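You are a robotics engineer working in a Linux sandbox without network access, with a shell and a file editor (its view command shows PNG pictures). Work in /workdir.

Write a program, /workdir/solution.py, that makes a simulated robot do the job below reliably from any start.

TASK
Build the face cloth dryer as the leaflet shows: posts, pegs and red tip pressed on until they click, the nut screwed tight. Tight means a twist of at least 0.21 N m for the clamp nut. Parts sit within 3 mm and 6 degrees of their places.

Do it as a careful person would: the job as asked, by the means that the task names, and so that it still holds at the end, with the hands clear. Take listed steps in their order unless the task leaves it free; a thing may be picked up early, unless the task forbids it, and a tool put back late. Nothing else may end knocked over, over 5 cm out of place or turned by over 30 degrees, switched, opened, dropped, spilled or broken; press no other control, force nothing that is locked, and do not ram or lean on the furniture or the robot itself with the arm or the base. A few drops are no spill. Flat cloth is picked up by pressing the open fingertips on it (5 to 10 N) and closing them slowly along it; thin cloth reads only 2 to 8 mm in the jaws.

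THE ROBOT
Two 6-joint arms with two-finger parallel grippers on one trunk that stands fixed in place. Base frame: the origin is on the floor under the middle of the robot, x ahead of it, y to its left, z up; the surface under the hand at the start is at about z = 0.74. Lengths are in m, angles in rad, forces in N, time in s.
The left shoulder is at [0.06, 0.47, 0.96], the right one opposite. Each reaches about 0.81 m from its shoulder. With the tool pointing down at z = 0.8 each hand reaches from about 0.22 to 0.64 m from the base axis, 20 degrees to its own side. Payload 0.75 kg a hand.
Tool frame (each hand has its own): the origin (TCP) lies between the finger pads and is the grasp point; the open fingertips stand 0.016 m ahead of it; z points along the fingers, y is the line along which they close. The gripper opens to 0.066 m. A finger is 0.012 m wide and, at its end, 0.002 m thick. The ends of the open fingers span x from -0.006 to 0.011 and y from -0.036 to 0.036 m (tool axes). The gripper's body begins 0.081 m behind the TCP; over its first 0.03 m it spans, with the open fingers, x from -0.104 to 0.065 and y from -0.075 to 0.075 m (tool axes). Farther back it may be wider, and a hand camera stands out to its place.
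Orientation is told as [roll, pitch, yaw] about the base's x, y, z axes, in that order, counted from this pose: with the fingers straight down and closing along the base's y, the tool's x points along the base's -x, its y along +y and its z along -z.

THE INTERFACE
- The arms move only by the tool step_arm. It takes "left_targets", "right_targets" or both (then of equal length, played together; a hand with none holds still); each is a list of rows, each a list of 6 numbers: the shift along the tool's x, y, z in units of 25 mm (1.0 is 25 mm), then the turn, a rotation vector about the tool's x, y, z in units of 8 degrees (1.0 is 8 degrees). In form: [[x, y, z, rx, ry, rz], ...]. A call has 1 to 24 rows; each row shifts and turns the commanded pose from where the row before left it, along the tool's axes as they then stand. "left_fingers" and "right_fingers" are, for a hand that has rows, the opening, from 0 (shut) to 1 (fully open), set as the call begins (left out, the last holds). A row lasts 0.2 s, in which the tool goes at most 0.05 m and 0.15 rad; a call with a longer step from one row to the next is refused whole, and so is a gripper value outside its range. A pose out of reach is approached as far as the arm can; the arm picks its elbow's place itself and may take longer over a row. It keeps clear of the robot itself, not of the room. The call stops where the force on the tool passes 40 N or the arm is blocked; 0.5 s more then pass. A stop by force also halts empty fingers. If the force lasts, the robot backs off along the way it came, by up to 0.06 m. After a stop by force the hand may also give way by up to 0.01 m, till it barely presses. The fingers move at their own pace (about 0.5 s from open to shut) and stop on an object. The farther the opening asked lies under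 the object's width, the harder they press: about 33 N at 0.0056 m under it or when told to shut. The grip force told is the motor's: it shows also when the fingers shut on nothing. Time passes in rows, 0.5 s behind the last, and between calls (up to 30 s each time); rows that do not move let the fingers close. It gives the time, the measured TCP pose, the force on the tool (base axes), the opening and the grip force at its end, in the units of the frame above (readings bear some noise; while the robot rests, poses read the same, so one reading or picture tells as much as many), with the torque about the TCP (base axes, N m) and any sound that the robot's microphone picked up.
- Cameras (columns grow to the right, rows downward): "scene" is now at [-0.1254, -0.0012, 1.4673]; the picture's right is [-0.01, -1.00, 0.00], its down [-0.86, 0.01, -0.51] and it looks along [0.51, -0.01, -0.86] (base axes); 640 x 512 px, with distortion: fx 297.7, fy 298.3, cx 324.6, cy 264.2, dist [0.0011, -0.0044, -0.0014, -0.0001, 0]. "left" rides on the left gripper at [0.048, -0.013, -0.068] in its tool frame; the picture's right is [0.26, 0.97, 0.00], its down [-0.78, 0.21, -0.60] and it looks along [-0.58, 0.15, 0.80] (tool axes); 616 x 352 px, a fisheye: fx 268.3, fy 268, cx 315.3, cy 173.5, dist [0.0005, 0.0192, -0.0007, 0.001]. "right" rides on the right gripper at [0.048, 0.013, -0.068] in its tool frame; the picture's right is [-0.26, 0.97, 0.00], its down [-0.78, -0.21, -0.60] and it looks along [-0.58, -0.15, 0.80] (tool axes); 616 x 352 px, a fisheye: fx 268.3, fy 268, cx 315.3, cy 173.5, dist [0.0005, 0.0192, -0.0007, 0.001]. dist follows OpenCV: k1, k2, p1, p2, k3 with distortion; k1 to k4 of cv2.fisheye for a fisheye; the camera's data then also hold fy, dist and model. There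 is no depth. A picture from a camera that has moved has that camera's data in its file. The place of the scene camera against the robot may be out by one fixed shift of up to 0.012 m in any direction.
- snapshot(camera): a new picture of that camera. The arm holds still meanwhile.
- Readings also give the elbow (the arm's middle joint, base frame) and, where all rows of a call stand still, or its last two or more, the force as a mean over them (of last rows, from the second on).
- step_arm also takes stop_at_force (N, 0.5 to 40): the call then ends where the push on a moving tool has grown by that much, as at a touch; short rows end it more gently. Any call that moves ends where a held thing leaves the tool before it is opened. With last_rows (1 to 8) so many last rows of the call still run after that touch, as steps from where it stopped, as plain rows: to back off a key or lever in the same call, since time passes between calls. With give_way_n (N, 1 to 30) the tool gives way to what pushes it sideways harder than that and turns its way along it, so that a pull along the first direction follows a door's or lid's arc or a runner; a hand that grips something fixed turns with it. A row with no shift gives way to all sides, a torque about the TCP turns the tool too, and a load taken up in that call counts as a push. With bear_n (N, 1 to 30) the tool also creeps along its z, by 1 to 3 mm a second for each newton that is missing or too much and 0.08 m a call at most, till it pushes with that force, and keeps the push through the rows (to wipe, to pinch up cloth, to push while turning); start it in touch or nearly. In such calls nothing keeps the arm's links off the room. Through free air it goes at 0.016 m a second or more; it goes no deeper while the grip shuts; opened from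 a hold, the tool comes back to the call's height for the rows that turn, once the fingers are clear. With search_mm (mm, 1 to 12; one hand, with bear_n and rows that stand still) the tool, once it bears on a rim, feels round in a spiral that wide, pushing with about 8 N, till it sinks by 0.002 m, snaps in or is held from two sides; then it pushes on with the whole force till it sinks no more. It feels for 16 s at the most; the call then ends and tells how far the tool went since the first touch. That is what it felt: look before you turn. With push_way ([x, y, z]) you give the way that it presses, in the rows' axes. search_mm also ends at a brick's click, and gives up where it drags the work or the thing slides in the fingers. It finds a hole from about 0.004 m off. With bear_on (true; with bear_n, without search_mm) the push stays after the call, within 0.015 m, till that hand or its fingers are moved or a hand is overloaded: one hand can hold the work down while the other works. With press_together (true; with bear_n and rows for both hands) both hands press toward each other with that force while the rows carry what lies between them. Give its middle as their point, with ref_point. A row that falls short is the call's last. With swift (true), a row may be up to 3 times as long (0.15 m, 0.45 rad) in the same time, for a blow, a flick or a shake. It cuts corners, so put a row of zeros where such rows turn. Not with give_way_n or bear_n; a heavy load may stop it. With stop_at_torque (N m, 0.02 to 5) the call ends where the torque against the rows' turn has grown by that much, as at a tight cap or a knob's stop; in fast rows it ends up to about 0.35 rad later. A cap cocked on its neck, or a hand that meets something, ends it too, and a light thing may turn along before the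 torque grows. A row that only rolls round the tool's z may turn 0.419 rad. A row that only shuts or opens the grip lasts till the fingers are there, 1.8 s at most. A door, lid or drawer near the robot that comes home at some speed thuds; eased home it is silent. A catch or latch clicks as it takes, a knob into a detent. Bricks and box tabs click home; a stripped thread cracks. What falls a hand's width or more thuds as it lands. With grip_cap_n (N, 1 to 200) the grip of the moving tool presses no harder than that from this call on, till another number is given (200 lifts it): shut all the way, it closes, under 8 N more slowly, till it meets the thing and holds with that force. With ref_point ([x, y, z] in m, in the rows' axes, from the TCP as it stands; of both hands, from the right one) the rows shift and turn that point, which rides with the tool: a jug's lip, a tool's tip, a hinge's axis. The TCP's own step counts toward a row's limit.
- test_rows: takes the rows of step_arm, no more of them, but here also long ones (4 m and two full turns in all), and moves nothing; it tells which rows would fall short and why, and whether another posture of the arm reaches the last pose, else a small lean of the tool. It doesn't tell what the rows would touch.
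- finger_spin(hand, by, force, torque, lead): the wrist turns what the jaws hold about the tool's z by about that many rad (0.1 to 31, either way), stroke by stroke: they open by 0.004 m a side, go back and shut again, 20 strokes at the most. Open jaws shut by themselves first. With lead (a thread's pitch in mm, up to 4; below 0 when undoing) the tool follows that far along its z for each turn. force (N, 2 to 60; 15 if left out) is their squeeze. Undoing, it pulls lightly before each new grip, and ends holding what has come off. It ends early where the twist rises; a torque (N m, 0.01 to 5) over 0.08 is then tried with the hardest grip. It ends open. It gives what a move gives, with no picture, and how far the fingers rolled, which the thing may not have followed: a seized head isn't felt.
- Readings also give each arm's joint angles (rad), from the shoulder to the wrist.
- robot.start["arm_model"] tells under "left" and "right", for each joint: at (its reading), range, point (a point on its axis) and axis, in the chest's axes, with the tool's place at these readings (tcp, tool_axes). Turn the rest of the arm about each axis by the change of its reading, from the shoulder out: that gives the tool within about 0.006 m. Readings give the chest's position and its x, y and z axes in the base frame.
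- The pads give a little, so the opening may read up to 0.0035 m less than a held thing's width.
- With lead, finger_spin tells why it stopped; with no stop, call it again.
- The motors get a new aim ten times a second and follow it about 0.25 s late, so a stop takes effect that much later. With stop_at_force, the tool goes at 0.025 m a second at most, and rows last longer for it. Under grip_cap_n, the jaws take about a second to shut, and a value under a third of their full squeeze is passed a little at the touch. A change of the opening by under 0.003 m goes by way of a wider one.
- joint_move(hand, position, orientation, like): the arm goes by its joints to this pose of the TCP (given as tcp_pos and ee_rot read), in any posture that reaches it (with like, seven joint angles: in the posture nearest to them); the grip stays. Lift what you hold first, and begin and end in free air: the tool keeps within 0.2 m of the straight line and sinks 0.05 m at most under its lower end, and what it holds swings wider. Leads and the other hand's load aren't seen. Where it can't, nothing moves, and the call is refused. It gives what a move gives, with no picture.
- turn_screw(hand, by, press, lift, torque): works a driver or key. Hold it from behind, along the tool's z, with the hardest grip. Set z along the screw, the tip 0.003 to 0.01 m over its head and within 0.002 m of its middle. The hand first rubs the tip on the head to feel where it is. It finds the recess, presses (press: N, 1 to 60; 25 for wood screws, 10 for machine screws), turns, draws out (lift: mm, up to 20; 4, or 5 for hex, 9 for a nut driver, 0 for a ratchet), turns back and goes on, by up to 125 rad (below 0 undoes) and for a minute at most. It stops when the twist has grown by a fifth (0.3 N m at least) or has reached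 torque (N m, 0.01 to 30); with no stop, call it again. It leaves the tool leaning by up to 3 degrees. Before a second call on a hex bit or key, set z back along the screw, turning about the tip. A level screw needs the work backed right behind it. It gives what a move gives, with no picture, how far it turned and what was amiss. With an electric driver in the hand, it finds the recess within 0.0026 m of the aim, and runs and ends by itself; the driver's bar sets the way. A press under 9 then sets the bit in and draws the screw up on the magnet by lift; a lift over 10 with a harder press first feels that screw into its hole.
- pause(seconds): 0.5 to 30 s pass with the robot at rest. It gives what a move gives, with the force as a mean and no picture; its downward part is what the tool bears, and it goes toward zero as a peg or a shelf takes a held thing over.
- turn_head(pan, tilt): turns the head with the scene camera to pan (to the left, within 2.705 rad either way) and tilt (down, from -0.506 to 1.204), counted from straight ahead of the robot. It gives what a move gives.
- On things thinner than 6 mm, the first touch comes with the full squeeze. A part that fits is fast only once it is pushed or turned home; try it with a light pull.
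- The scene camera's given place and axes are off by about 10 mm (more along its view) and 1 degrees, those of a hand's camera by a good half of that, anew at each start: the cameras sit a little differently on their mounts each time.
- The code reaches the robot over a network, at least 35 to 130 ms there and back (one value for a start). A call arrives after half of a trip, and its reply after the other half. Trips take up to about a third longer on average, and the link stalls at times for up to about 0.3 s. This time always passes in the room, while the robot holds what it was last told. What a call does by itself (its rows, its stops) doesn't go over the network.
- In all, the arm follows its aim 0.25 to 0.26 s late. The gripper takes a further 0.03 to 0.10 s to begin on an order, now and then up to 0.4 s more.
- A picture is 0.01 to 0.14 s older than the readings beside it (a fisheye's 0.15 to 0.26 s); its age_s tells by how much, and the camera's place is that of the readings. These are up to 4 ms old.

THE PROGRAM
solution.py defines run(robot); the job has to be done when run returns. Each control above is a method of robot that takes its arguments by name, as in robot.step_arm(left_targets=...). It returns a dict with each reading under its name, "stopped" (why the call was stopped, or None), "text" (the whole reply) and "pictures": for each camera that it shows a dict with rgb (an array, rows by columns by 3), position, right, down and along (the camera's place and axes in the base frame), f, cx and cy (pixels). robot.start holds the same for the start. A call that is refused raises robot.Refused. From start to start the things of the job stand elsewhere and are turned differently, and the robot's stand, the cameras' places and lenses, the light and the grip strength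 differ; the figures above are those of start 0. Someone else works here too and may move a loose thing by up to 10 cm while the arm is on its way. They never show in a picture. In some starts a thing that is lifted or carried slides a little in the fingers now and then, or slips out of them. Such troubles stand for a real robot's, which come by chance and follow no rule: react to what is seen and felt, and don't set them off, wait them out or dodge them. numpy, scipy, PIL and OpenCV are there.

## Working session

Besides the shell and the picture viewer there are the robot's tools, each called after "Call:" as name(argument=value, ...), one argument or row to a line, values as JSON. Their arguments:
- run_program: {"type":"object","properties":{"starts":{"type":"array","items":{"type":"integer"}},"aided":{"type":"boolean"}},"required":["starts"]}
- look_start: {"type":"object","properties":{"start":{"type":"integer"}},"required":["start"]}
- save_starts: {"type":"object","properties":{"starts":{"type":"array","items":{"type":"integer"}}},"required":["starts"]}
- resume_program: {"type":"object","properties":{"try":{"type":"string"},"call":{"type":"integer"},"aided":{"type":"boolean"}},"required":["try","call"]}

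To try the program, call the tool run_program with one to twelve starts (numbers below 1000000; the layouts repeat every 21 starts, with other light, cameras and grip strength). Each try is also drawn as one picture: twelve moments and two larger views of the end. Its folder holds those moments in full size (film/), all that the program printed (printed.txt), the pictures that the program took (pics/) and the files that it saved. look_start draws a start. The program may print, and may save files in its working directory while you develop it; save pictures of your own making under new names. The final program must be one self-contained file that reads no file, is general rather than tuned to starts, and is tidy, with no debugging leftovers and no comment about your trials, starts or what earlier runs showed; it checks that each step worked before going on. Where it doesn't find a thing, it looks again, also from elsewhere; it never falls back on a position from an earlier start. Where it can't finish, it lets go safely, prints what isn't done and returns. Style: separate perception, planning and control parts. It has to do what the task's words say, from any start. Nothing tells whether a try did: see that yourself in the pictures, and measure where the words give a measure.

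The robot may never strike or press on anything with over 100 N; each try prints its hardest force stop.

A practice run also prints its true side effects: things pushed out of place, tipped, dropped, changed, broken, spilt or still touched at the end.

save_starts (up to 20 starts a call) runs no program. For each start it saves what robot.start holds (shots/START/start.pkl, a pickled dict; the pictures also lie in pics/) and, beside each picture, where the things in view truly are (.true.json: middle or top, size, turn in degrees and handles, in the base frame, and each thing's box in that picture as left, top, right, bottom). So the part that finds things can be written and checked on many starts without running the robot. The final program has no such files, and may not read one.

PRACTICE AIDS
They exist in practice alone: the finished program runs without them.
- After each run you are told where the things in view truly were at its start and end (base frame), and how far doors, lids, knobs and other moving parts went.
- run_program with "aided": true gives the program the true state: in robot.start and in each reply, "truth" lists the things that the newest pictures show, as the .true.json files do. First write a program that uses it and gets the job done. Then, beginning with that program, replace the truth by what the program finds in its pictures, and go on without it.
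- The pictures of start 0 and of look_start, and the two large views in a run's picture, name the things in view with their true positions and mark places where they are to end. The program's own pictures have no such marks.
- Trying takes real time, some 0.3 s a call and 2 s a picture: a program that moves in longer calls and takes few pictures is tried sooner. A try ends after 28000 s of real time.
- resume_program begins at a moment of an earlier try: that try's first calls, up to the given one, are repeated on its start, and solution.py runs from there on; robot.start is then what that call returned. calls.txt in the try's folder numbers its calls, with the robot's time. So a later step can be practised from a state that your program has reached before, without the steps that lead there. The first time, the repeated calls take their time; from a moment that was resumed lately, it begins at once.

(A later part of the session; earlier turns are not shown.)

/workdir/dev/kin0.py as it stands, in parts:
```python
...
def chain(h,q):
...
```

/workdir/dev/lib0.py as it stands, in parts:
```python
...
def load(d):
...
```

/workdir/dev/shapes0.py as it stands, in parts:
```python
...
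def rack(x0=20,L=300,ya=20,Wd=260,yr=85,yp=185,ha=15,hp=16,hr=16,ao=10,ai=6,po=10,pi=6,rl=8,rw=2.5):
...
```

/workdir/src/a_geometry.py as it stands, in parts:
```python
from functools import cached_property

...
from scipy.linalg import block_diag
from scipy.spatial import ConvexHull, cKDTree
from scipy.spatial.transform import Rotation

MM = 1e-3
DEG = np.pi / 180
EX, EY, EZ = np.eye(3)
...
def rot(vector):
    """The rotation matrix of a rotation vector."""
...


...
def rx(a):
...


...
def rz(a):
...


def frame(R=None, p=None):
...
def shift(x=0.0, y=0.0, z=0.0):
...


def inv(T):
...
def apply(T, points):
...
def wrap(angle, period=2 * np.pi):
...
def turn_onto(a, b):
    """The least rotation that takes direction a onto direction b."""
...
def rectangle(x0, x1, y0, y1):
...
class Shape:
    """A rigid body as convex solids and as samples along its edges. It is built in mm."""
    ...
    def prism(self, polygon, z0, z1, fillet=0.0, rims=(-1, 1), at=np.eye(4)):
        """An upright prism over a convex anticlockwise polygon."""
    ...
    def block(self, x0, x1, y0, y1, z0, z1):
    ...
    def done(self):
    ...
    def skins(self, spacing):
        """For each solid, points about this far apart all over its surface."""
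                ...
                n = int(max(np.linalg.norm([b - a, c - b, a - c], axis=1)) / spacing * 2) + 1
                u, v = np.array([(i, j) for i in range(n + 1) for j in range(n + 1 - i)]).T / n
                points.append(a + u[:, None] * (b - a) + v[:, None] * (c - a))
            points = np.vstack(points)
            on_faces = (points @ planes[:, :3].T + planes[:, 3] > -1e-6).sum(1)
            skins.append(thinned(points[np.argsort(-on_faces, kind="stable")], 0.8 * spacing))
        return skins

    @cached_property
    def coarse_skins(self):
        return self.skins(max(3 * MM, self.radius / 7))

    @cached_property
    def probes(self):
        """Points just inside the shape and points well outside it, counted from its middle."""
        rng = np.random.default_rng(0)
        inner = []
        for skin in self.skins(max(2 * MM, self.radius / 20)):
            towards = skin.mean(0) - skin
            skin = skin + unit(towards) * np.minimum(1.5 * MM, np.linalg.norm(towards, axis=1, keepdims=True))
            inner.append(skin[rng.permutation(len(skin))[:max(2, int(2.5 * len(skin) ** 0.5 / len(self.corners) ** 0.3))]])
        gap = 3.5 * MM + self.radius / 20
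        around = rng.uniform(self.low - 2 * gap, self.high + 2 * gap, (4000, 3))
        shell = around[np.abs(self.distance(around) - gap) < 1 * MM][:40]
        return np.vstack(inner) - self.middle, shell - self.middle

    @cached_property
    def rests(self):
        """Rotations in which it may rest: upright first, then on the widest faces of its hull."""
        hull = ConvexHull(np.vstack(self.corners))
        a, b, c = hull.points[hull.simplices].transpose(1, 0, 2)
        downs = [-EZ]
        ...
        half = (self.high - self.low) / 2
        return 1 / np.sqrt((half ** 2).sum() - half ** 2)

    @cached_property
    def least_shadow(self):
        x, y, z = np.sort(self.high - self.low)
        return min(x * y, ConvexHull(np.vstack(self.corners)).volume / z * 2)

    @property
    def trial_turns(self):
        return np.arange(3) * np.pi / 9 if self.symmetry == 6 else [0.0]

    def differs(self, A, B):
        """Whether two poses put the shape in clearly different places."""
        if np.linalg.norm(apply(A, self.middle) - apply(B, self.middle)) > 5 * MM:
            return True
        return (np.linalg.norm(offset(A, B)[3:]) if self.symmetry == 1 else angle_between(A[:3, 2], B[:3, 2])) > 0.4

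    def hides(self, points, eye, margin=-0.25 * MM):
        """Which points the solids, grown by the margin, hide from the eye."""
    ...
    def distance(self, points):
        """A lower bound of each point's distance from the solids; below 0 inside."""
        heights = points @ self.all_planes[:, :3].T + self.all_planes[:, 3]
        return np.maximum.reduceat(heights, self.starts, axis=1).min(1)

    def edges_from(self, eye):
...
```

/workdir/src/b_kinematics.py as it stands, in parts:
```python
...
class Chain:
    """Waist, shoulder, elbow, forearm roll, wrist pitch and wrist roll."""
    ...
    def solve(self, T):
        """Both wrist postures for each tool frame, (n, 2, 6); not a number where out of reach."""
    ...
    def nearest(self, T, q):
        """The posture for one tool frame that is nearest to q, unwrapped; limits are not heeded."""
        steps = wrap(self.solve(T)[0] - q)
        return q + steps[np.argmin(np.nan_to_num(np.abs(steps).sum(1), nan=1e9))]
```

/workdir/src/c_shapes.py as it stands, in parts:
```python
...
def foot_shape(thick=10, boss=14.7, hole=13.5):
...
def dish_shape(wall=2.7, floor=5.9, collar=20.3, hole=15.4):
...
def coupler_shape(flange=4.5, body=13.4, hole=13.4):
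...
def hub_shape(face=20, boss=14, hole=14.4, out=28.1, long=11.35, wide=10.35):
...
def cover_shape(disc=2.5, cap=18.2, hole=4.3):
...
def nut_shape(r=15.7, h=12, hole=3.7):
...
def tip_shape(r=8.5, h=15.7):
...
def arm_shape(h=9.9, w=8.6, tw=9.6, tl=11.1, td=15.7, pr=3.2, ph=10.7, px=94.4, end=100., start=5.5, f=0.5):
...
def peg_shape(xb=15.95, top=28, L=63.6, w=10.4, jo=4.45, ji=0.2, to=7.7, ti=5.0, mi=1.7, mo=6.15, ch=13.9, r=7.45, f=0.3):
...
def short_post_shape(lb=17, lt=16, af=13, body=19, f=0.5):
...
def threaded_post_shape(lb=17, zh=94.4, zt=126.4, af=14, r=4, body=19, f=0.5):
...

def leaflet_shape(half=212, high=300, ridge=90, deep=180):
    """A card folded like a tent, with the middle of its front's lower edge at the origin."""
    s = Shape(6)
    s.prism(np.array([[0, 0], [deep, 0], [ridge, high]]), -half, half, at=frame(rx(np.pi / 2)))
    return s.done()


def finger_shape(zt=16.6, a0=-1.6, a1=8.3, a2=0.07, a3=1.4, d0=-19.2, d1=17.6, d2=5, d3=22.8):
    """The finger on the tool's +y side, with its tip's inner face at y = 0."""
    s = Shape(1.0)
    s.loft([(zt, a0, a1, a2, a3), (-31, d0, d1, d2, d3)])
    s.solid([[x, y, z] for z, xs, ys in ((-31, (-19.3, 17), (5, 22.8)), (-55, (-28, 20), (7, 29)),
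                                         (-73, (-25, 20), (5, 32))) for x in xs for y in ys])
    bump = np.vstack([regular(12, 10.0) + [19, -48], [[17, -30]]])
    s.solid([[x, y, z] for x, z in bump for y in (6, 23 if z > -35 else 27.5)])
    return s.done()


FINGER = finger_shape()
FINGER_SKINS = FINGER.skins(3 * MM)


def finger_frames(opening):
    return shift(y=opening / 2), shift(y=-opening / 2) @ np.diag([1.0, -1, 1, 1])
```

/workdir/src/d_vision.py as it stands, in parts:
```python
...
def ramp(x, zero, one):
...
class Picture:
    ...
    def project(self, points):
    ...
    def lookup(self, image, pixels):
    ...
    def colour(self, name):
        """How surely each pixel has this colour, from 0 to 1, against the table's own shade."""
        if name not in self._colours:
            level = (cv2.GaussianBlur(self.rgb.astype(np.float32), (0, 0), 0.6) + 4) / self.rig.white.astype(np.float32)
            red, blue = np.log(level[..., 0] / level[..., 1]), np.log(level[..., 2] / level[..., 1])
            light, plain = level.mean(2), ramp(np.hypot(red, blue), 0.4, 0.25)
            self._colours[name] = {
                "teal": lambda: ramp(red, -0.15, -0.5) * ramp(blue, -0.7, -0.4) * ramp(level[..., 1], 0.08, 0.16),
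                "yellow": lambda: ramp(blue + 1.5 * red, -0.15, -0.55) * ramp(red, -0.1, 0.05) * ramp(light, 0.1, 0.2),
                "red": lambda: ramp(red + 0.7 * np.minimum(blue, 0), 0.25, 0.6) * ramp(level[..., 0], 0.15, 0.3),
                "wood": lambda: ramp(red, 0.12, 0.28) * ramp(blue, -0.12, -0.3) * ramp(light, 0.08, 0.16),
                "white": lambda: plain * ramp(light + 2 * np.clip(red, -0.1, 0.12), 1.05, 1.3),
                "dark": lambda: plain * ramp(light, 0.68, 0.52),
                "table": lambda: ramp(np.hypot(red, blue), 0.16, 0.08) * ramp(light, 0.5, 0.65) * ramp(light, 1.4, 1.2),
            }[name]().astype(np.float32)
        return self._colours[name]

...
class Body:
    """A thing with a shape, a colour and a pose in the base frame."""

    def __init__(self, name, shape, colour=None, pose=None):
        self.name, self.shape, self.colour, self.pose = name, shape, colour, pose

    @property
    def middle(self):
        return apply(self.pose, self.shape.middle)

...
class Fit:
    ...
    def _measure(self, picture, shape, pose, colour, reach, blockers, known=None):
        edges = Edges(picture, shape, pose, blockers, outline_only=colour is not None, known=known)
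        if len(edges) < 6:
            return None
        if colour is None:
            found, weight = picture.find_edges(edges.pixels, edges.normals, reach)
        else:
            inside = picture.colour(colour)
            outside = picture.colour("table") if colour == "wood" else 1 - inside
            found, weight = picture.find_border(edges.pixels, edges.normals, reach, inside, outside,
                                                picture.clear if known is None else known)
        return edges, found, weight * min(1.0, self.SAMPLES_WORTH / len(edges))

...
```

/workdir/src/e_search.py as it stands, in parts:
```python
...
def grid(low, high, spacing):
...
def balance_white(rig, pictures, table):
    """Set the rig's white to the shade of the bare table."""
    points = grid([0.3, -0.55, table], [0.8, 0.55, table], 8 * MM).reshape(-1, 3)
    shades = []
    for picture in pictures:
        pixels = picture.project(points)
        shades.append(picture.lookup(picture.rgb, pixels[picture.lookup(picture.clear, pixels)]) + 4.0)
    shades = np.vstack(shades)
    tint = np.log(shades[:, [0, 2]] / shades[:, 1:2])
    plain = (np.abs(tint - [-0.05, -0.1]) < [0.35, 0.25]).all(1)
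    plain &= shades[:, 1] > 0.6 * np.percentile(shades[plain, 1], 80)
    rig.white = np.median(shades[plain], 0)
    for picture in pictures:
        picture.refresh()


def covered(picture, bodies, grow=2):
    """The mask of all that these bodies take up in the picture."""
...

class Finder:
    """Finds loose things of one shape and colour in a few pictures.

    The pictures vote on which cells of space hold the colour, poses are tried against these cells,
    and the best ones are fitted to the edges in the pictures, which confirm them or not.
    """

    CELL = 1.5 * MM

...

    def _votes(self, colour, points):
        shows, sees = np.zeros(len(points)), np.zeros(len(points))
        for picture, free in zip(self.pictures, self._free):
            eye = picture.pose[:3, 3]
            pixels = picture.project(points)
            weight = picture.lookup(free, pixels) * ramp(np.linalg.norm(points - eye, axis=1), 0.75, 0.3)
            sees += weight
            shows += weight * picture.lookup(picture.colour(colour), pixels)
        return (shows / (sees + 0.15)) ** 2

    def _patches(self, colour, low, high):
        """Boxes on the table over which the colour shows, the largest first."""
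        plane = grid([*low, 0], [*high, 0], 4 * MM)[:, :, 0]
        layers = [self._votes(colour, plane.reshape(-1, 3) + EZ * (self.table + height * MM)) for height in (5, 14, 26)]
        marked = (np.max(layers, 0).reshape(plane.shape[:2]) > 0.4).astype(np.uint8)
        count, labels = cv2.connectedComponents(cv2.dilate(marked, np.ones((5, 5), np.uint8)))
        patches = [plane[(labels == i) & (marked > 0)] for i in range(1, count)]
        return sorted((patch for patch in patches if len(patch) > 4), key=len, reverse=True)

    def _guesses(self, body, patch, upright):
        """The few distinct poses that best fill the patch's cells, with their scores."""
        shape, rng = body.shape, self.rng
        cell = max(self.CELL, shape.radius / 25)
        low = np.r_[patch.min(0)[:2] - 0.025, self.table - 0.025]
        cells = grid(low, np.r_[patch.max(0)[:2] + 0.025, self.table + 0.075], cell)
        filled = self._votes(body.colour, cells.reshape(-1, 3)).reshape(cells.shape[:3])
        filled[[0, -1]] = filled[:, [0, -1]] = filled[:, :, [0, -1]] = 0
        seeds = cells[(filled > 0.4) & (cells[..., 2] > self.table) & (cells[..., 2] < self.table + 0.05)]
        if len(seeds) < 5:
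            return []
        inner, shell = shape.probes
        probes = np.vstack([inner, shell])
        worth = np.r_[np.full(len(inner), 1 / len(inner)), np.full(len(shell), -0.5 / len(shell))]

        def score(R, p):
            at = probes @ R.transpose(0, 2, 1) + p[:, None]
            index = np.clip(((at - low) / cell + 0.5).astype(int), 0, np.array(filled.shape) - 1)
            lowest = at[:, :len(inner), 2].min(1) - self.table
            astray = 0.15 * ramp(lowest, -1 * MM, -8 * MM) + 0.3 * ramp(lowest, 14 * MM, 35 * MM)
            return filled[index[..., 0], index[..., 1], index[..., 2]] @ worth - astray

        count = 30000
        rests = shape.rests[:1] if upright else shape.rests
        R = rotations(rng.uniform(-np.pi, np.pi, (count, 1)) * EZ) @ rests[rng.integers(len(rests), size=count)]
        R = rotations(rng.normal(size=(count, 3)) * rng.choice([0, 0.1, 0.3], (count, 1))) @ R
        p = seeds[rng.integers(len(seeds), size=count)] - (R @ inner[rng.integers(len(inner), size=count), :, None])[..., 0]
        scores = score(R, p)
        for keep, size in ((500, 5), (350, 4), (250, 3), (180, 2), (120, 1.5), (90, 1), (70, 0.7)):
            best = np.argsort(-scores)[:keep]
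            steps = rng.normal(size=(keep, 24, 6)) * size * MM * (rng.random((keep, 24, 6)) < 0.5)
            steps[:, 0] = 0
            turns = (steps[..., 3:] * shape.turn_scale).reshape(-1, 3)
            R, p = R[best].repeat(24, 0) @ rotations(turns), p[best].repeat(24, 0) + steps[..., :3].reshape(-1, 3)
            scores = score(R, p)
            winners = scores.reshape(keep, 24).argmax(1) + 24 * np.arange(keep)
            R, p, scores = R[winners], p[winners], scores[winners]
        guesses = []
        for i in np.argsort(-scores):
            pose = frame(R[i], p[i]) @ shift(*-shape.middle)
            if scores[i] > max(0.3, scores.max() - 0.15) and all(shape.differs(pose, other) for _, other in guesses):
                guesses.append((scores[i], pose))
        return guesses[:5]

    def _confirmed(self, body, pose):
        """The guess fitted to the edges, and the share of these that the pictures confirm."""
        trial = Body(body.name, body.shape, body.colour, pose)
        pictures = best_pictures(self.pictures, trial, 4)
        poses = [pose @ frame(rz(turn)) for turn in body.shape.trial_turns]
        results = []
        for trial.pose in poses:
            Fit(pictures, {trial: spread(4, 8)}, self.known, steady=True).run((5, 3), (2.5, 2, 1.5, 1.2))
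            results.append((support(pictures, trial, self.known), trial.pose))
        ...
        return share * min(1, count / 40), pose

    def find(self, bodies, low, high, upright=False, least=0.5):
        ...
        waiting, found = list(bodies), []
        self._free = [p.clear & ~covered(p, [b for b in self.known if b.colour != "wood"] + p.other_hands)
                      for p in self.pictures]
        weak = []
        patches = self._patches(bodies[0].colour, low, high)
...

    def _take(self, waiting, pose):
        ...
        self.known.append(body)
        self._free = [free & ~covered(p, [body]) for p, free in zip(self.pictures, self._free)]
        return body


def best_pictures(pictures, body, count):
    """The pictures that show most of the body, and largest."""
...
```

View /workdir/v/a.png

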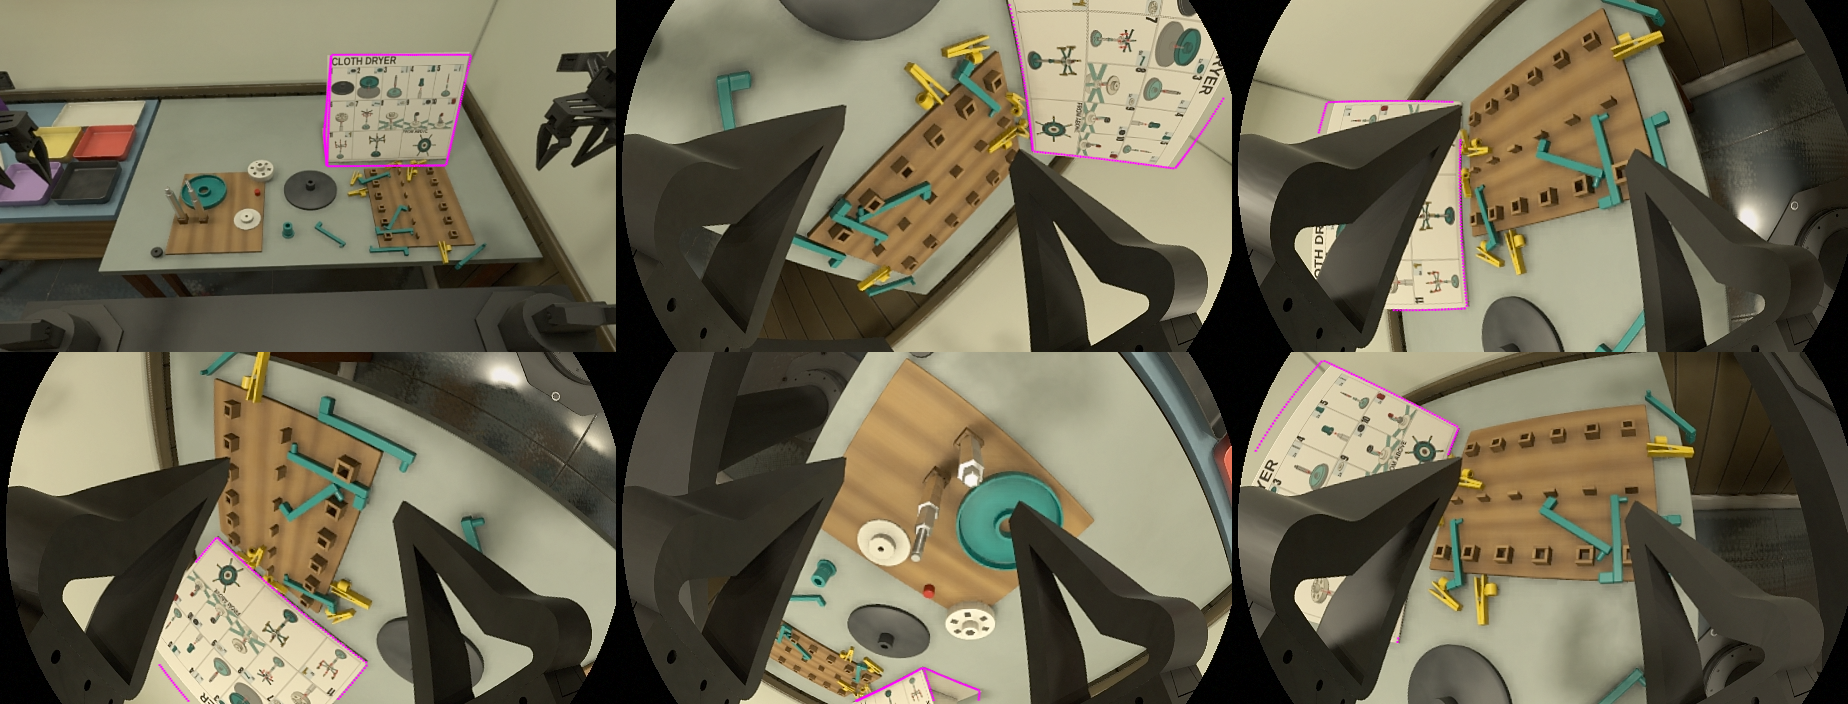

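```bash
cd /workdir && python3 - <<'E'
def sub(f,a,b):
    s=open(f).read(); assert s.count(a)==1,(f,a,s.count(a)); open(f,'w').write(s.replace(a,b))
C='src/c_shapes.py'
sub(C,"half=212, high=300, ridge=90, deep=180","half=210.5, high=260, ridge=148, deep=175")
sub(C,'''def finger_shape''','''def slab_shape(*bounds):
    s = Shape(10)
    s.prism(rectangle(*bounds[:4]), *bounds[4:])
    return s.done()


def palm_shape():
    """All of the gripper behind the fingers: rail, camera, body and motor."""
    s = Shape(10)
    s.prism(rectangle(-30, 22, -77, 77), -100, -73)
    s.block(20, 62, -23, 23, -93, -68)
    s.block(-40, 30, -32, 32, -200, -100)
    s.block(-115, -36, -24, 24, -142, -95)
    return s.done()


def finger_shape''')
sub(C,"FINGER_SKINS = FINGER.skins(3 * MM)\n","FINGER_SKINS = FINGER.skins(3 * MM)\nPALM = palm_shape()\nLINK = slab_shape(-40, 40, -40, 40, -30, 330)\n")
G='src/a_geometry.py'
sub(G,'''    @property
    def trial_turns(self):
        return np.arange(3) * np.pi / 9 if self.symmetry == 6 else [0.0]
''','''    @cached_property
    def copies(self):
        """The turns about its z that leave it looking the same."""
        count = self.symmetry or 24
        return np.array([frame(rz(2 * np.pi * k / count)) for k in range(count)])

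    @cached_property
    def lookalikes(self):
        """Changes of pose that hardly change the outline, but do change the edges."""
        if self.symmetry:
            if self.symmetry > 1:
                return [frame(rz(k * np.pi / 9)) for k in range(3)]
            if np.argmax(self.high - self.low) == 0:
                return [shift(z=5 * MM) @ frame(rx(a)) @ shift(z=-5 * MM) for a in (0, -0.7, 0.7)]
        return [np.eye(4)]
''')
sub(G,'''        heights = points @ self.all_planes[:, :3].T + self.all_planes[:, 3]
        return np.maximum.reduceat(heights, self.starts, axis=1).min(1)
''','''        result = np.full(len(points), np.inf)
        for planes in self.planes:
            np.minimum(result, (planes[:, :3] @ points.T + planes[:, 3:]).max(0), out=result)
        return result
''')
K='src/b_kinematics.py'
sub(K,'''        """The posture for one tool frame that is nearest to q, unwrapped; limits are not heeded."""
        steps = wrap(self.solve(T)[0] - q)
        return q + steps[np.argmin(np.nan_to_num(np.abs(steps).sum(1), nan=1e9))]
''','''        """For each tool frame the posture nearest to its q, unwrapped; limits are not heeded."""
        steps = wrap(self.solve(T) - np.reshape(q, (-1, 1, 6)))
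        first = np.abs(steps[:, 0]).sum(1, keepdims=True) <= np.abs(steps[:, 1]).sum(1, keepdims=True)
        return (q + np.where(first, steps[:, 0], steps[:, 1])).reshape(np.shape(T)[:-2] + (6,))
''')
V='src/d_vision.py'
sub(V,'''"white": lambda: plain * ramp(light + 2 * np.clip(red, -0.1, 0.12), 1.05, 1.3),''',
'''"white": lambda: ramp(red, 0.26, 0.18) * ramp(np.abs(blue), 0.35, 0.25) * np.maximum(
                    ramp(red, 0.02, 0.055) * ramp(light, 0.55, 0.72), ramp(light, 1.25, 1.4)),''')
sub(V,'''"table": lambda: ramp(np.hypot(red, blue), 0.16, 0.08) * ramp(light, 0.5, 0.65) * ramp(light, 1.4, 1.2),''',
'''"table": lambda: ramp(np.hypot(2 * red, blue), 0.16, 0.08) * ramp(light, 0.5, 0.65) * ramp(light, 1.4, 1.2),''')
sub(V,'''outside = picture.colour("table") if colour == "wood" else 1 - inside''','''outside = picture.colour("table") if colour == "wood" else 1 - inside''')
sub(V,'''    def __init__(self, name, shape, colour=None, pose=None):
        self.name, self.shape, self.colour, self.pose = name, shape, colour, pose
''','''    def __init__(self, name, shape, colour=None, pose=None):
        self.name, self.shape, self.colour, self.pose = name, shape, colour, pose

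    def moved(self, pose):
        return Body(self.name, self.shape, self.colour, pose)
''')
S='src/e_search.py'
sub(S,'''        shades.append(picture.lookup(picture.rgb, pixels[picture.lookup(picture.clear, pixels)]) + 4.0)
''','''        shades.append(picture.lookup(cv2.blur(picture.rgb, (5, 5)), pixels[picture.lookup(picture.clear, pixels)]) + 4.0)
''')
sub(S,'''    plain &= shades[:, 1] > 0.6 * np.percentile(shades[plain, 1], 80)
''','''    plain &= shades[:, 1] > 0.6 * np.percentile(shades[plain, 1], 80)
    plain &= np.abs(tint[:, 0] - np.percentile(tint[plain, 0], 30)) < 0.03
''')
sub(S,'''class Finder:''','''def find_leaflet(picture, shape, table, rack):
    """The pose behind the rack at which the card's face best covers white, with bare table round it."""
    _, y1, z1 = shape.high
    slope = shape.corners[0][shape.corners[0][:, 2].argmax(), 0] / z1
    face = np.array([[z * slope, y, z] for z in np.linspace(0.01, z1 / 2, 5) for y in np.linspace(0.01 - y1, y1 - 0.01, 15)])
    around = np.array([[-0.012, y, 0] for y in np.linspace(-y1, y1, 20)] +
                      [[x, side * (y1 + 0.03), 0] for x in np.linspace(0, 0.06, 5) for side in (1, -1)])
    white, places = picture.colour("white"), grid([0.3, -0.2, 0], [0.5, 0.08, 0], 6 * MM).reshape(-1, 3)
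    places = places + [*rack[:2, 3], table]
    best = (0, None)
    for yaw in np.arange(-14, 15, 2) * DEG:
        share = [picture.lookup(white, picture.project((places[:, None] + probes @ rz(yaw).T).reshape(-1, 3)))
                 .reshape(len(places), -1).mean(1) for probes in (face, around)]
        score = share[0] - 0.5 * share[1]
        if score.max() > best[0]:
            best = (score.max(), frame(rz(yaw), places[score.argmax()]))
    return best[1]


def find_front_edge(pictures, table, rack):
    """A frame on the table's front edge, with its x pointing into the table."""
    plane = grid([rack[0, 3] - 0.18, -0.5, table], [rack[0, 3] + 0.02, 0.4, table], 2 * MM)[:, ::10, 0]
    shows, sees = np.zeros(plane.shape[:2]), np.full(plane.shape[:2], 1e-3)
    for picture in pictures:
        pixels = picture.project(plane.reshape(-1, 3)).reshape(*plane.shape[:2], 2)
        sees += picture.lookup(picture.clear, pixels)
        shows += picture.lookup(picture.clear, pixels) * picture.lookup(picture.colour("table"), pixels)
    total = np.cumsum(shows / sees, 0)
    step = (total[16:] - 2 * total[8:-8] + total[:-16]) / 8 * (sees[:-16] > 0.5)
    x, y, _ = plane[step.argmax(0) + 8, np.arange(plane.shape[1])][step.max(0) > 0.5].T
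    slope = theilslopes(x, y)[0]
    return frame(rz(-slope), (np.median(x - slope * y), 0, table))


class Finder:''')
sub(G,"from scipy.spatial.transform import Rotation\n","from scipy.spatial.transform import Rotation\nfrom scipy.stats import theilslopes\n")
sub(S,'''    def _votes(self, colour, points):
        shows, sees = np.zeros(len(points)), np.zeros(len(points))
        for picture, free in zip(self.pictures, self._free):
            eye = picture.pose[:3, 3]
            pixels = picture.project(points)
            weight = picture.lookup(free, pixels) * ramp(np.linalg.norm(points - eye, axis=1), 0.75, 0.3)
            sees += weight
''','''    def _weights(self, picture, points, pixels):
        return picture.lookup(self._free[picture], pixels) * ramp(np.linalg.norm(points - picture.pose[:3, 3], axis=1), 0.75, 0.25)

    def _votes(self, colour, points, pictures):
        shows, sees = np.zeros(len(points)), np.zeros(len(points))
        for picture in pictures:
            pixels = picture.project(points)
            weight = self._weights(picture, points, pixels)
            sees += weight
''')
sub(S,'''        layers = [self._votes(colour, plane.reshape(-1, 3) + EZ * (self.table + height * MM)) for height in (5, 14, 26)]
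''','''        layers = [self._votes(colour, plane.reshape(-1, 3) + EZ * (self.table + height * MM), self.pictures)
                  for height in (6, 16, 28)]
''')
sub(S,'''        low = np.r_[patch.min(0)[:2] - 0.025, self.table - 0.025]
        cells = grid(low, np.r_[patch.max(0)[:2] + 0.025, self.table + 0.075], cell)
        filled = self._votes(body.colour, cells.reshape(-1, 3)).reshape(cells.shape[:3])
''','''        low = np.r_[patch.min(0)[:2] - 0.02, self.table - 0.015]
        cells = grid(low, np.r_[patch.max(0)[:2] + 0.02, self.table + 0.07], cell)
        ground = patch + EZ * self.table
        pictures = sorted(self.pictures, key=lambda p: -self._weights(p, ground, p.project(ground)).sum())[:6]
        coarse = self._votes(body.colour, cells[::2, ::2, ::2].reshape(-1, 3), pictures) > 0.1
        near = binary_dilation(coarse.reshape(cells[::2, ::2, ::2].shape[:3]))
        near = near[np.ix_(*(np.arange(n) // 2 for n in cells.shape[:3]))]
        filled = np.zeros(near.shape)
        filled[near] = self._votes(body.colour, cells[near], pictures)
''')
sub(G,"from scipy.spatial import","from scipy.ndimage import binary_dilation\nfrom scipy.sparse.csgraph import dijkstra\nfrom scipy.spatial import")
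sub(S,'''        count = 30000
''','''        count = 4000 if upright else 30000
''')
sub(S,'''            return filled[index[..., 0], index[..., 1], index[..., 2]] @ worth - astray
''','''            astray = astray + upright * ramp(R[:, 2, 2], 0.95, 0.8)
            return filled[index[..., 0], index[..., 1], index[..., 2]] @ worth - astray
''')
sub(S,'''            best = np.argsort(-scores)[:keep]
''','''            keep //= 4 if upright else 1
            best = np.argsort(-scores)[:keep]
''')
sub(S,'''        trial = Body(body.name, body.shape, body.colour, pose)
        pictures = best_pictures(self.pictures, trial, 4)
        poses = [pose @ frame(rz(turn)) for turn in body.shape.trial_turns]
        results = []
        for trial.pose in poses:
''','''        pictures = best_pictures(self.pictures, body.moved(pose), 4)
        results = []
        for change in body.shape.lookalikes:
            trial = body.moved(pose @ change)
''')
sub(S,'''        self._free = [p.clear & ~covered(p, [b for b in self.known if b.colour != "wood"] + p.other_hands)
                      for p in self.pictures]
''','''        self._free = {p: p.clear & ~covered(p, [b for b in self.known if b.colour != "wood"] + p.other_hands)
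                      for p in self.pictures}
''')
sub(S,'''        self._free = [free & ~covered(p, [body]) for p, free in zip(self.pictures, self._free)]
''','''        self._free = {p: free & ~covered(p, [body]) for p, free in self._free.items()}
''')
sub(S,"        return guesses[:5]","        return guesses[:3]")
E
cat > src/f_clearance.py <<'E'


# ======================================================================
# Planning: reach and clearance
# ======================================================================

class Cloud:
    """Balls that cover the skin of a rigid thing, in small groups for a quick first test."""

    def __init__(self, points, radii):
        groups = [np.arange(len(points))]
        while len(groups[0]) > 16:
            groups = [half for group in groups for half in
                      np.array_split(group[np.argsort(points[group, np.ptp(points[group], axis=0).argmax()])], 2)]
        index = np.array([np.resize(group, len(groups[0])) for group in groups])
        self.points, self.radii = points[index], np.broadcast_to(radii, len(points))[index]
        self.centres = self.points.mean(1)
        self.bounds = (np.linalg.norm(self.points - self.centres[:, None], axis=2) + self.radii).max(1)

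    def room(self, poses, obstacles, room):
        """The given room, or less where the obstacles come nearer. Deep overlaps are not told apart."""
        room = np.array(np.broadcast_to(room, len(poses)), float)
        if not len(poses):
            return room
        turns, places = poses[:, :3, :3].transpose(0, 2, 1), poses[:, None, :3, 3]
        centres = self.centres @ turns + places
        low, high = centres.min((0, 1)), centres.max((0, 1))
        for body in obstacles:
            shape, middle = body.shape, body.middle
            if np.maximum(low - middle, middle - high).max() > shape.radius + self.bounds.max() + room.max():
                continue
            back, live = inv(body.pose), np.flatnonzero(room > -4 * MM)
            local = apply(back, centres[live])
            gap = np.maximum(shape.low - local, local - shape.high).max(2) - self.bounds
            i, group = np.nonzero(gap < room[live, None])
            near = shape.distance(local[i, group]) - self.bounds[group] < room[live[i]]
            i, group = live[i[near]], group[near]
            for part in range(0, len(i), 2000):
                k, g = i[part:part + 2000], group[part:part + 2000]
                points = apply(back, self.points[g] @ turns[k] + places[k]).reshape(-1, 3)
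                np.minimum.at(room, k, (shape.distance(points).reshape(len(k), -1) - self.radii[g]).min(1))
        return room


def finger_cloud():
    fine, coarse = np.vstack(FINGER.skins(2.5 * MM)), np.vstack(FINGER.skins(7 * MM))
    points = np.vstack([fine[fine[:, 2] > -8 * MM], coarse[coarse[:, 2] <= -8 * MM]])
    return Cloud(points, 3 * MM * ramp(points[:, 2], 0, -50 * MM))


FINGER_CLOUD = finger_cloud()
PALM_CLOUD = Cloud(np.vstack(PALM.skins(16 * MM)), 8 * MM)
LINK_BALL = Cloud(np.zeros((1, 3)), 55 * MM)
FINGERTIP = np.array([3.3, 0, 16.6]) * MM
WIDE_OPEN = 66 * MM


def gripper_room(tools, openings, obstacles, most=10 * MM):
    """How near the obstacles come to a gripper at each of these tool frames."""
    aside = np.tile(np.eye(4), (len(tools), 1, 1))
    room = PALM_CLOUD.room(tools, obstacles, most)
    for side in (1, -1):
        aside[:, 1, 1], aside[:, 1, 3] = side, side * np.asarray(openings) / 2
        room = FINGER_CLOUD.room(tools @ aside, obstacles, room)
    return room


def gripper_bodies(tool, opening):
    return [Body("palm", PALM, pose=tool)] + [Body("finger", FINGER, pose=tool @ side) for side in finger_frames(opening)]


class Hand:
    """One arm as the planner knows it. Its joint angles are always those that would be read."""

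    SWEEP = np.array([0.55, 0.55, 0.42, 0.18, 0.22, 0.1])

    def __init__(self, name, rig, joints, opening):
        self.name, self.rig, self.joints, self.opening = name, rig, joints, opening
        self.shoulder = rig.chain.shoulder
        self.rest = np.array([0.15 * np.sign(self.shoulder[1]), -0.75, 1.9, 0.0, 1.3, 0.0])
        self.load = self.grip = self.other = None

    @property
    def tool(self):
        return self.rig.tool(self.joints)

    def tools(self, q):
        return shift(*self.rig.errors[6:9]) @ self.rig.chain.links(q + self.rig.errors[:6])[2]

    def nearest(self, tools, q):
        errors = self.rig.errors
        return self.rig.chain.nearest(shift(*-errors[6:9]) @ tools, q + errors[:6]) - errors[:6]

    @staticmethod
    def strain(q):
        """How unfit postures are for fine work; infinite for those that the arm cannot take."""
        slack = np.minimum(q - Chain.LOW, Chain.HIGH - q).min(-1)
        bend, wrist = q[..., 2] - 0.2, np.abs(q[..., 4])
        motor_in = wrist - 1.65 - 0.55 * ramp(np.cos(q[..., 5]) * np.sign(q[..., 4]), -0.8, 0.1)
        cost = 0.5 * ramp(slack, 0.3, 0.05) + 0.8 * ramp(bend, 0.75, 0.2) ** 2 + 0.4 * ramp(wrist, 0.35, 0.05)
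        cost = cost + 0.1 * np.abs(q[..., 3]) + 0.02 * np.abs(q[..., 5])
        return np.where((slack > 0.04) & (bend > 0.2) & (motor_in < 0), cost, np.inf)

    def postures(self, tools, *side_trips):
        """For each tool frame the best posture and its strain, if short straight moves reach its side trips."""
        errors = self.rig.errors
        both = wrap(self.rig.chain.solve(shift(*-errors[6:9]) @ tools) - errors[:6])
        costs = self.strain(both)
        for trip in side_trips:
            i, k = np.nonzero(np.isfinite(costs))
            there = self.nearest(trip[i], both[i, k])
            costs[i, k] += np.where(np.abs(there - both[i, k]).max(1) < 0.9, 0.2 * self.strain(there), np.inf)
        return both[np.arange(len(both)), costs.argmin(1)], costs.min(1)

    def link_room(self, q, obstacles, room):
        elbow, wrist, _ = self.rig.chain.links(q)
        balls = [(self.shoulder + 2 * elbow) / 3] + [elbow + share * (wrist - elbow) for share in np.linspace(0, 1, 7)]
        poses = np.tile(np.eye(4), (len(balls) * len(elbow), 1, 1))
        poses[:, :3, 3] = np.vstack(balls)
        return LINK_BALL.room(poses, obstacles, np.tile(np.broadcast_to(room, len(elbow)), len(balls))).reshape(len(balls), -1).min(0)

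    def room(self, q, obstacles, most=30 * MM):
        """How near the obstacles come to the arm, with what it holds, in each posture."""
        tools = self.tools(q)
        room = self.link_room(q, obstacles, gripper_room(tools, self.opening, obstacles, most))
        return self.load.kind.cloud.room(tools @ inv(self.grip), obstacles, room) if self.load else room

    def bodies(self, q=None):
        """The arm as a set of obstacles."""
        q = self.joints if q is None else q
        elbow, wrist, _ = (x[0] for x in self.rig.chain.links(q))
        links = [Body("link", LINK, pose=frame(turn_onto(EZ, b - a), a)) for a, b in ((self.shoulder, elbow), (elbow, wrist))]
        return links + gripper_bodies(self.rig.tool(q), self.opening)


def find_path(hand, goal, obstacles, front_edge, rng, margin=20 * MM):
    """Postures after the present one, with straight free ways between them, that end at the goal; or None."""
    ends = np.array([hand.joints, goal])
    room_at_ends = hand.room(ends, obstacles)
    least_x = min(front_edge + 0.04, hand.tools(ends)[:, 0, 3].min() - 5 * MM) if hand.load else 0.15

    def free(q):
        away = np.linalg.norm((q[:, None] - ends) * hand.SWEEP, axis=2)
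        needed = np.minimum(margin, (room_at_ends - 1.5 * MM + 0.12 * away).min(1))
        ok = (np.isfinite(hand.strain(q)) | (away.min(1) < 0.02)) & (hand.tools(q)[:, 0, 3] > least_x)
        ok[ok] = hand.room(q[ok], obstacles, margin + MM) > needed[ok]
        return ok

    def way_free(a, b):
        steps = int(np.abs(b - a) @ hand.SWEEP / (14 * MM)) + 2
        return free(np.linspace(a, b, steps)[2::5]).all() and free(np.linspace(a, b, steps)).all()

    if way_free(*ends):
        return [goal]
    lifts = [hand.nearest(shift(z=up) @ hand.tools(ends) @ shift(z=-back), ends)
             for up in (0, 0.04, 0.09, 0.16) for back in (0, 0.04, 0.09) if up or back]
    lifts += [ends + [0, -a, a * b, 0, a * c, 0] for a in (0.2, 0.45) for b, c in ((0, 1), (0.7, 0))]
    nodes, known = np.vstack([ends] + [q[free(q)] for q in (np.nan_to_num(np.vstack(lifts), nan=9.0),)]), {}
    for attempt in range(6):
        share = rng.random((40 + 20 * attempt, 1))
        extra = ends[0] + share * (ends[1] - ends[0]) - [0, 0.25, 0, 0, 0, 0]
        extra = extra + rng.normal(size=extra.shape) * [0.2, 0.25, 0.25, 0.3, 0.4, 0.4] * (1 + 0.4 * attempt)
        nodes = np.vstack([nodes, extra[free(extra)]])
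        steps = np.abs(nodes[:, None] - nodes)
        lengths = (steps * [1.7, 1.7, 1.3, 1, 1, 1]).max(2) + 0.5 * steps @ hand.SWEEP + 0.35
        for _ in range(60):
            for (a, b), ok in known.items():
                lengths[a, b] = lengths[b, a] = lengths[a, b] * ok
            before = dijkstra(lengths, indices=0, return_predecessors=True)[1]
            route = [1]
            while before[route[0]] >= 0:
                route.insert(0, before[route[0]])
            if route[0] != 0:
                break
            for a, b in zip(route, route[1:]):
                if (a, b) not in known:
                    known[a, b] = way_free(nodes[a], nodes[b])
                if not known[a, b]:
                    break
            else:
                return list(nodes[route[1:]])
    return None
E
cat > src/g_parts.py <<'E'


# ======================================================================
# Planning: the parts, how they are held and where they go
# ======================================================================

def pinch(centre, closing, width, tilts, depths, lever=0.0):
    """Grasps that close on a spot, with the tool tilted about the closing line from pointing down.

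    Depths tell how far the fingertips reach past the spot, in mm. The lever tells, in mm, how far a
    push along the joint's axis passes the grip; it is None where the grip is unfit for joining.
    """
    down = -EZ if abs(closing[2]) < 0.5 else EX
    grasps = []
    for tilt, depth, flip in product(tilts, depths, (1, -1)):
        z, y = rot(np.multiply(closing, tilt * DEG)) @ down, np.multiply(closing, flip)
        pose = frame(np.c_[np.cross(y, z), y, z], np.multiply(centre, MM)) @ shift(*(EZ * depth * MM - FINGERTIP))
        flaw = np.inf if lever is None else lever / 30 + 0.25 * (1 + z[2])
        grasps.append((pose, width * MM, 0.5 * ramp(depth, 5, 0) ** 2, flaw))
    return grasps


def round_pinch(height, width, depths, turns=1):
    return [grasp for k in range(turns) for grasp in
            pinch((0, 0, height), rz(k * np.pi / 3 / turns) @ EY, width, (0, 10, 20, 30, 40, 50, 60), depths)]


ALL_ROUND = range(0, 360, 15)


def arm_grasps():
    grasps = pinch((1, 0, 5), EY, 8.6, ALL_ROUND, (1, 3.5), lever=1)
    for x in (18, 32, 46, 60, 74, 84):
        grasps += pinch((x, 0, 5), EY, 8.6, ALL_ROUND, (1, 3.5), lever=None)
        grasps += pinch((x, 0, 5), EZ, 9.9, ALL_ROUND, (1, 3), lever=x if x < 40 else None)
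    return grasps + pinch((0, 0, -8), EY, 9.6, ALL_ROUND, (1, 3.5), lever=None) + \
        pinch((0, 0, -9), EX, 11.1, ALL_ROUND, (1, 3.5), lever=None)


def peg_grasps():
    grasps = pinch((0, 0, 8), EY, 14.9, ALL_ROUND, (1, 4), lever=0) + pinch((7.6, 0, 8), EX, 30.3, ALL_ROUND, (1, 4), lever=3)
    for z, thick in ((-27, 9.8), (-16, 11)):
        grasps += pinch((16, 0, z), EX, thick, ALL_ROUND, (1, 4), lever=None)
        grasps += pinch((16, 0, z), EY, 10.4, ALL_ROUND, (1, 4), lever=None)
    return grasps + pinch((16, 0, 22), EX, 15, ALL_ROUND, (1, 4), lever=None)


def post_grasps(heights):
    return [grasp for z in heights for grasp in pinch((0, 0, z), EX, 19, range(0, 105, 15), (7,), lever=z / 15)]


class Kind:
    """A sort of part. It meets its counterpart at `entry` over its seat and is clear of it at `clear`."""

    GAP = 4.5 * MM

    def __init__(self, shape, colour, grasps, entry=0.0, clear=None, clicks=False, stands=True):
        self.shape, self.colour, self.clicks, self.stands = shape, colour, clicks, stands
        self.entry, self.clear = entry * MM, (clear or entry) * MM
        self.cloud = Cloud(np.vstack(shape.skins(max(2.5 * MM, shape.radius / 14))), 0.0)
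        poses, widths, weakness, flaws = (np.array(column) for column in zip(*grasps))
        itself = [Body("", shape, pose=np.eye(4))]
        fits = gripper_room(poses, widths + 2 * MM, itself) > -0.5 * MM
        for back in (0, 0.012, 0.03):
            fits &= gripper_room(poses @ shift(z=-back), widths + 2 * self.GAP, itself) > 2 * MM
        self.grips, self.widths, self.weakness, self.flaws = poses[fits], widths[fits], weakness[fits], flaws[fits]
        self.partners = {}


class Part(Body):
    def __init__(self, name, kind):
        super().__init__(name, kind.shape, kind.colour)
        self.kind = kind
        self.parent = self.seat = None


def make_parts():
    """The parts by name."""
    kinds = {
        "foot": Kind(foot_shape(), "dark", round_pinch(24, 29.2, (8,), 4)),
        "dish": Kind(dish_shape(), "teal", round_pinch(13, 40.6, (2, 4.5)), 26),
        "short post": Kind(short_post_shape(), None, post_grasps((50, 75, 100)), 17, clicks=True, stands=False),
        "coupler": Kind(coupler_shape(), "teal", round_pinch(22, 26.8, (7,), 4), 15.5),
        "threaded post": Kind(threaded_post_shape(), None, post_grasps((40, 62, 84)), 17.5, clicks=True, stands=False),
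        "hub": Kind(hub_shape(), "white", round_pinch(29, 28, (3, 6), 4), 32.5, 68),
        "arm": Kind(arm_shape(), "teal", arm_grasps(), 15.7, stands=False),
        "cover": Kind(cover_shape(), "white", round_pinch(10, 36.4, (2.5, 5)), 25, 38),
        "nut": Kind(nut_shape(), "dark", round_pinch(6.5, 31.4, (1.5, 4)), 22),
        "red tip": Kind(tip_shape(), "red", round_pinch(9, 17, (2, 5)), 10, clicks=True),
        "peg": Kind(peg_shape(), "yellow", peg_grasps(), 10.7, clicks=True, stands=False),
    }
    return {name: [Part(name, kind) for _ in range(6 if name in ("arm", "peg") else 1)] for name, kind in kinds.items()}


# The leaflet's steps: each part, the part that it goes on, and its seats there.
STEPS = [
    ("dish", "foot", [shift(z=10 * MM)]),
    ("short post", "foot", [shift(z=19 * MM)]),
    ("coupler", "short post", [shift(z=117.5 * MM)]),
    ("threaded post", "coupler", [shift(z=20.5 * MM)]),
    ("hub", "threaded post", [shift(z=94 * MM)]),
    ("arm", "hub", [frame(rz(k * np.pi / 3)) @ shift(28.1 * MM, 0, 20 * MM) for k in range(6)]),
    ("cover", "threaded post", [shift(z=124 * MM)]),
    ("nut", "threaded post", [shift(z=140 * MM)]),
    ("red tip", "threaded post", [shift(z=152 * MM)]),
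    ("peg", "arm", [shift(94.4 * MM, 0, 9.9 * MM)]),
]
E
sed -i 's/^from functools import cached_property/from functools import cached_property\nfrom itertools import product/' src/a_geometry.py
cd dev && python3 - <<'E'
import time; t=time.time()
from core import *
print(time.time()-t); t=time.time()
P=make_parts(); print(time.time()-t)
for n,p in P.items(): k=p[0].kind; print(n,len(k.grips),np.isfinite(k.flaws).sum(),k.cloud.points.shape)
print(FINGER_CLOUD.points.shape,PALM_CLOUD.points.shape)
ch=Chain((.06,-.47,.96)); print(ch.tool(np.array([-.15,-.75,1.9,0,1.3,0])))
E
```

```text
0.7953975200653076
0.8086121082305908
foot 56 56 (128, 14, 3)
dish 13 13 (256, 9, 3)
short post 36 36 (32, 16, 3)
coupler 56 56 (128, 9, 3)
threaded post 23 23 (32, 10, 3)
hub 72 72 (256, 9, 3)
arm 991 167 (32, 12, 3)
cover 15 15 (128, 16, 3)
nut 28 28 (32, 14, 3)
red tip 28 28 (16, 11, 3)
peg 550 192 (64, 14, 3)
(32, 16, 3) (32, 13, 3)
[[-0.762  0.149  0.631  0.297]
 [ 0.115  0.989 -0.095 -0.506]
 [-0.638  0.    -0.77   1.189]
 [ 0.     0.     0.     1.   ]]
```

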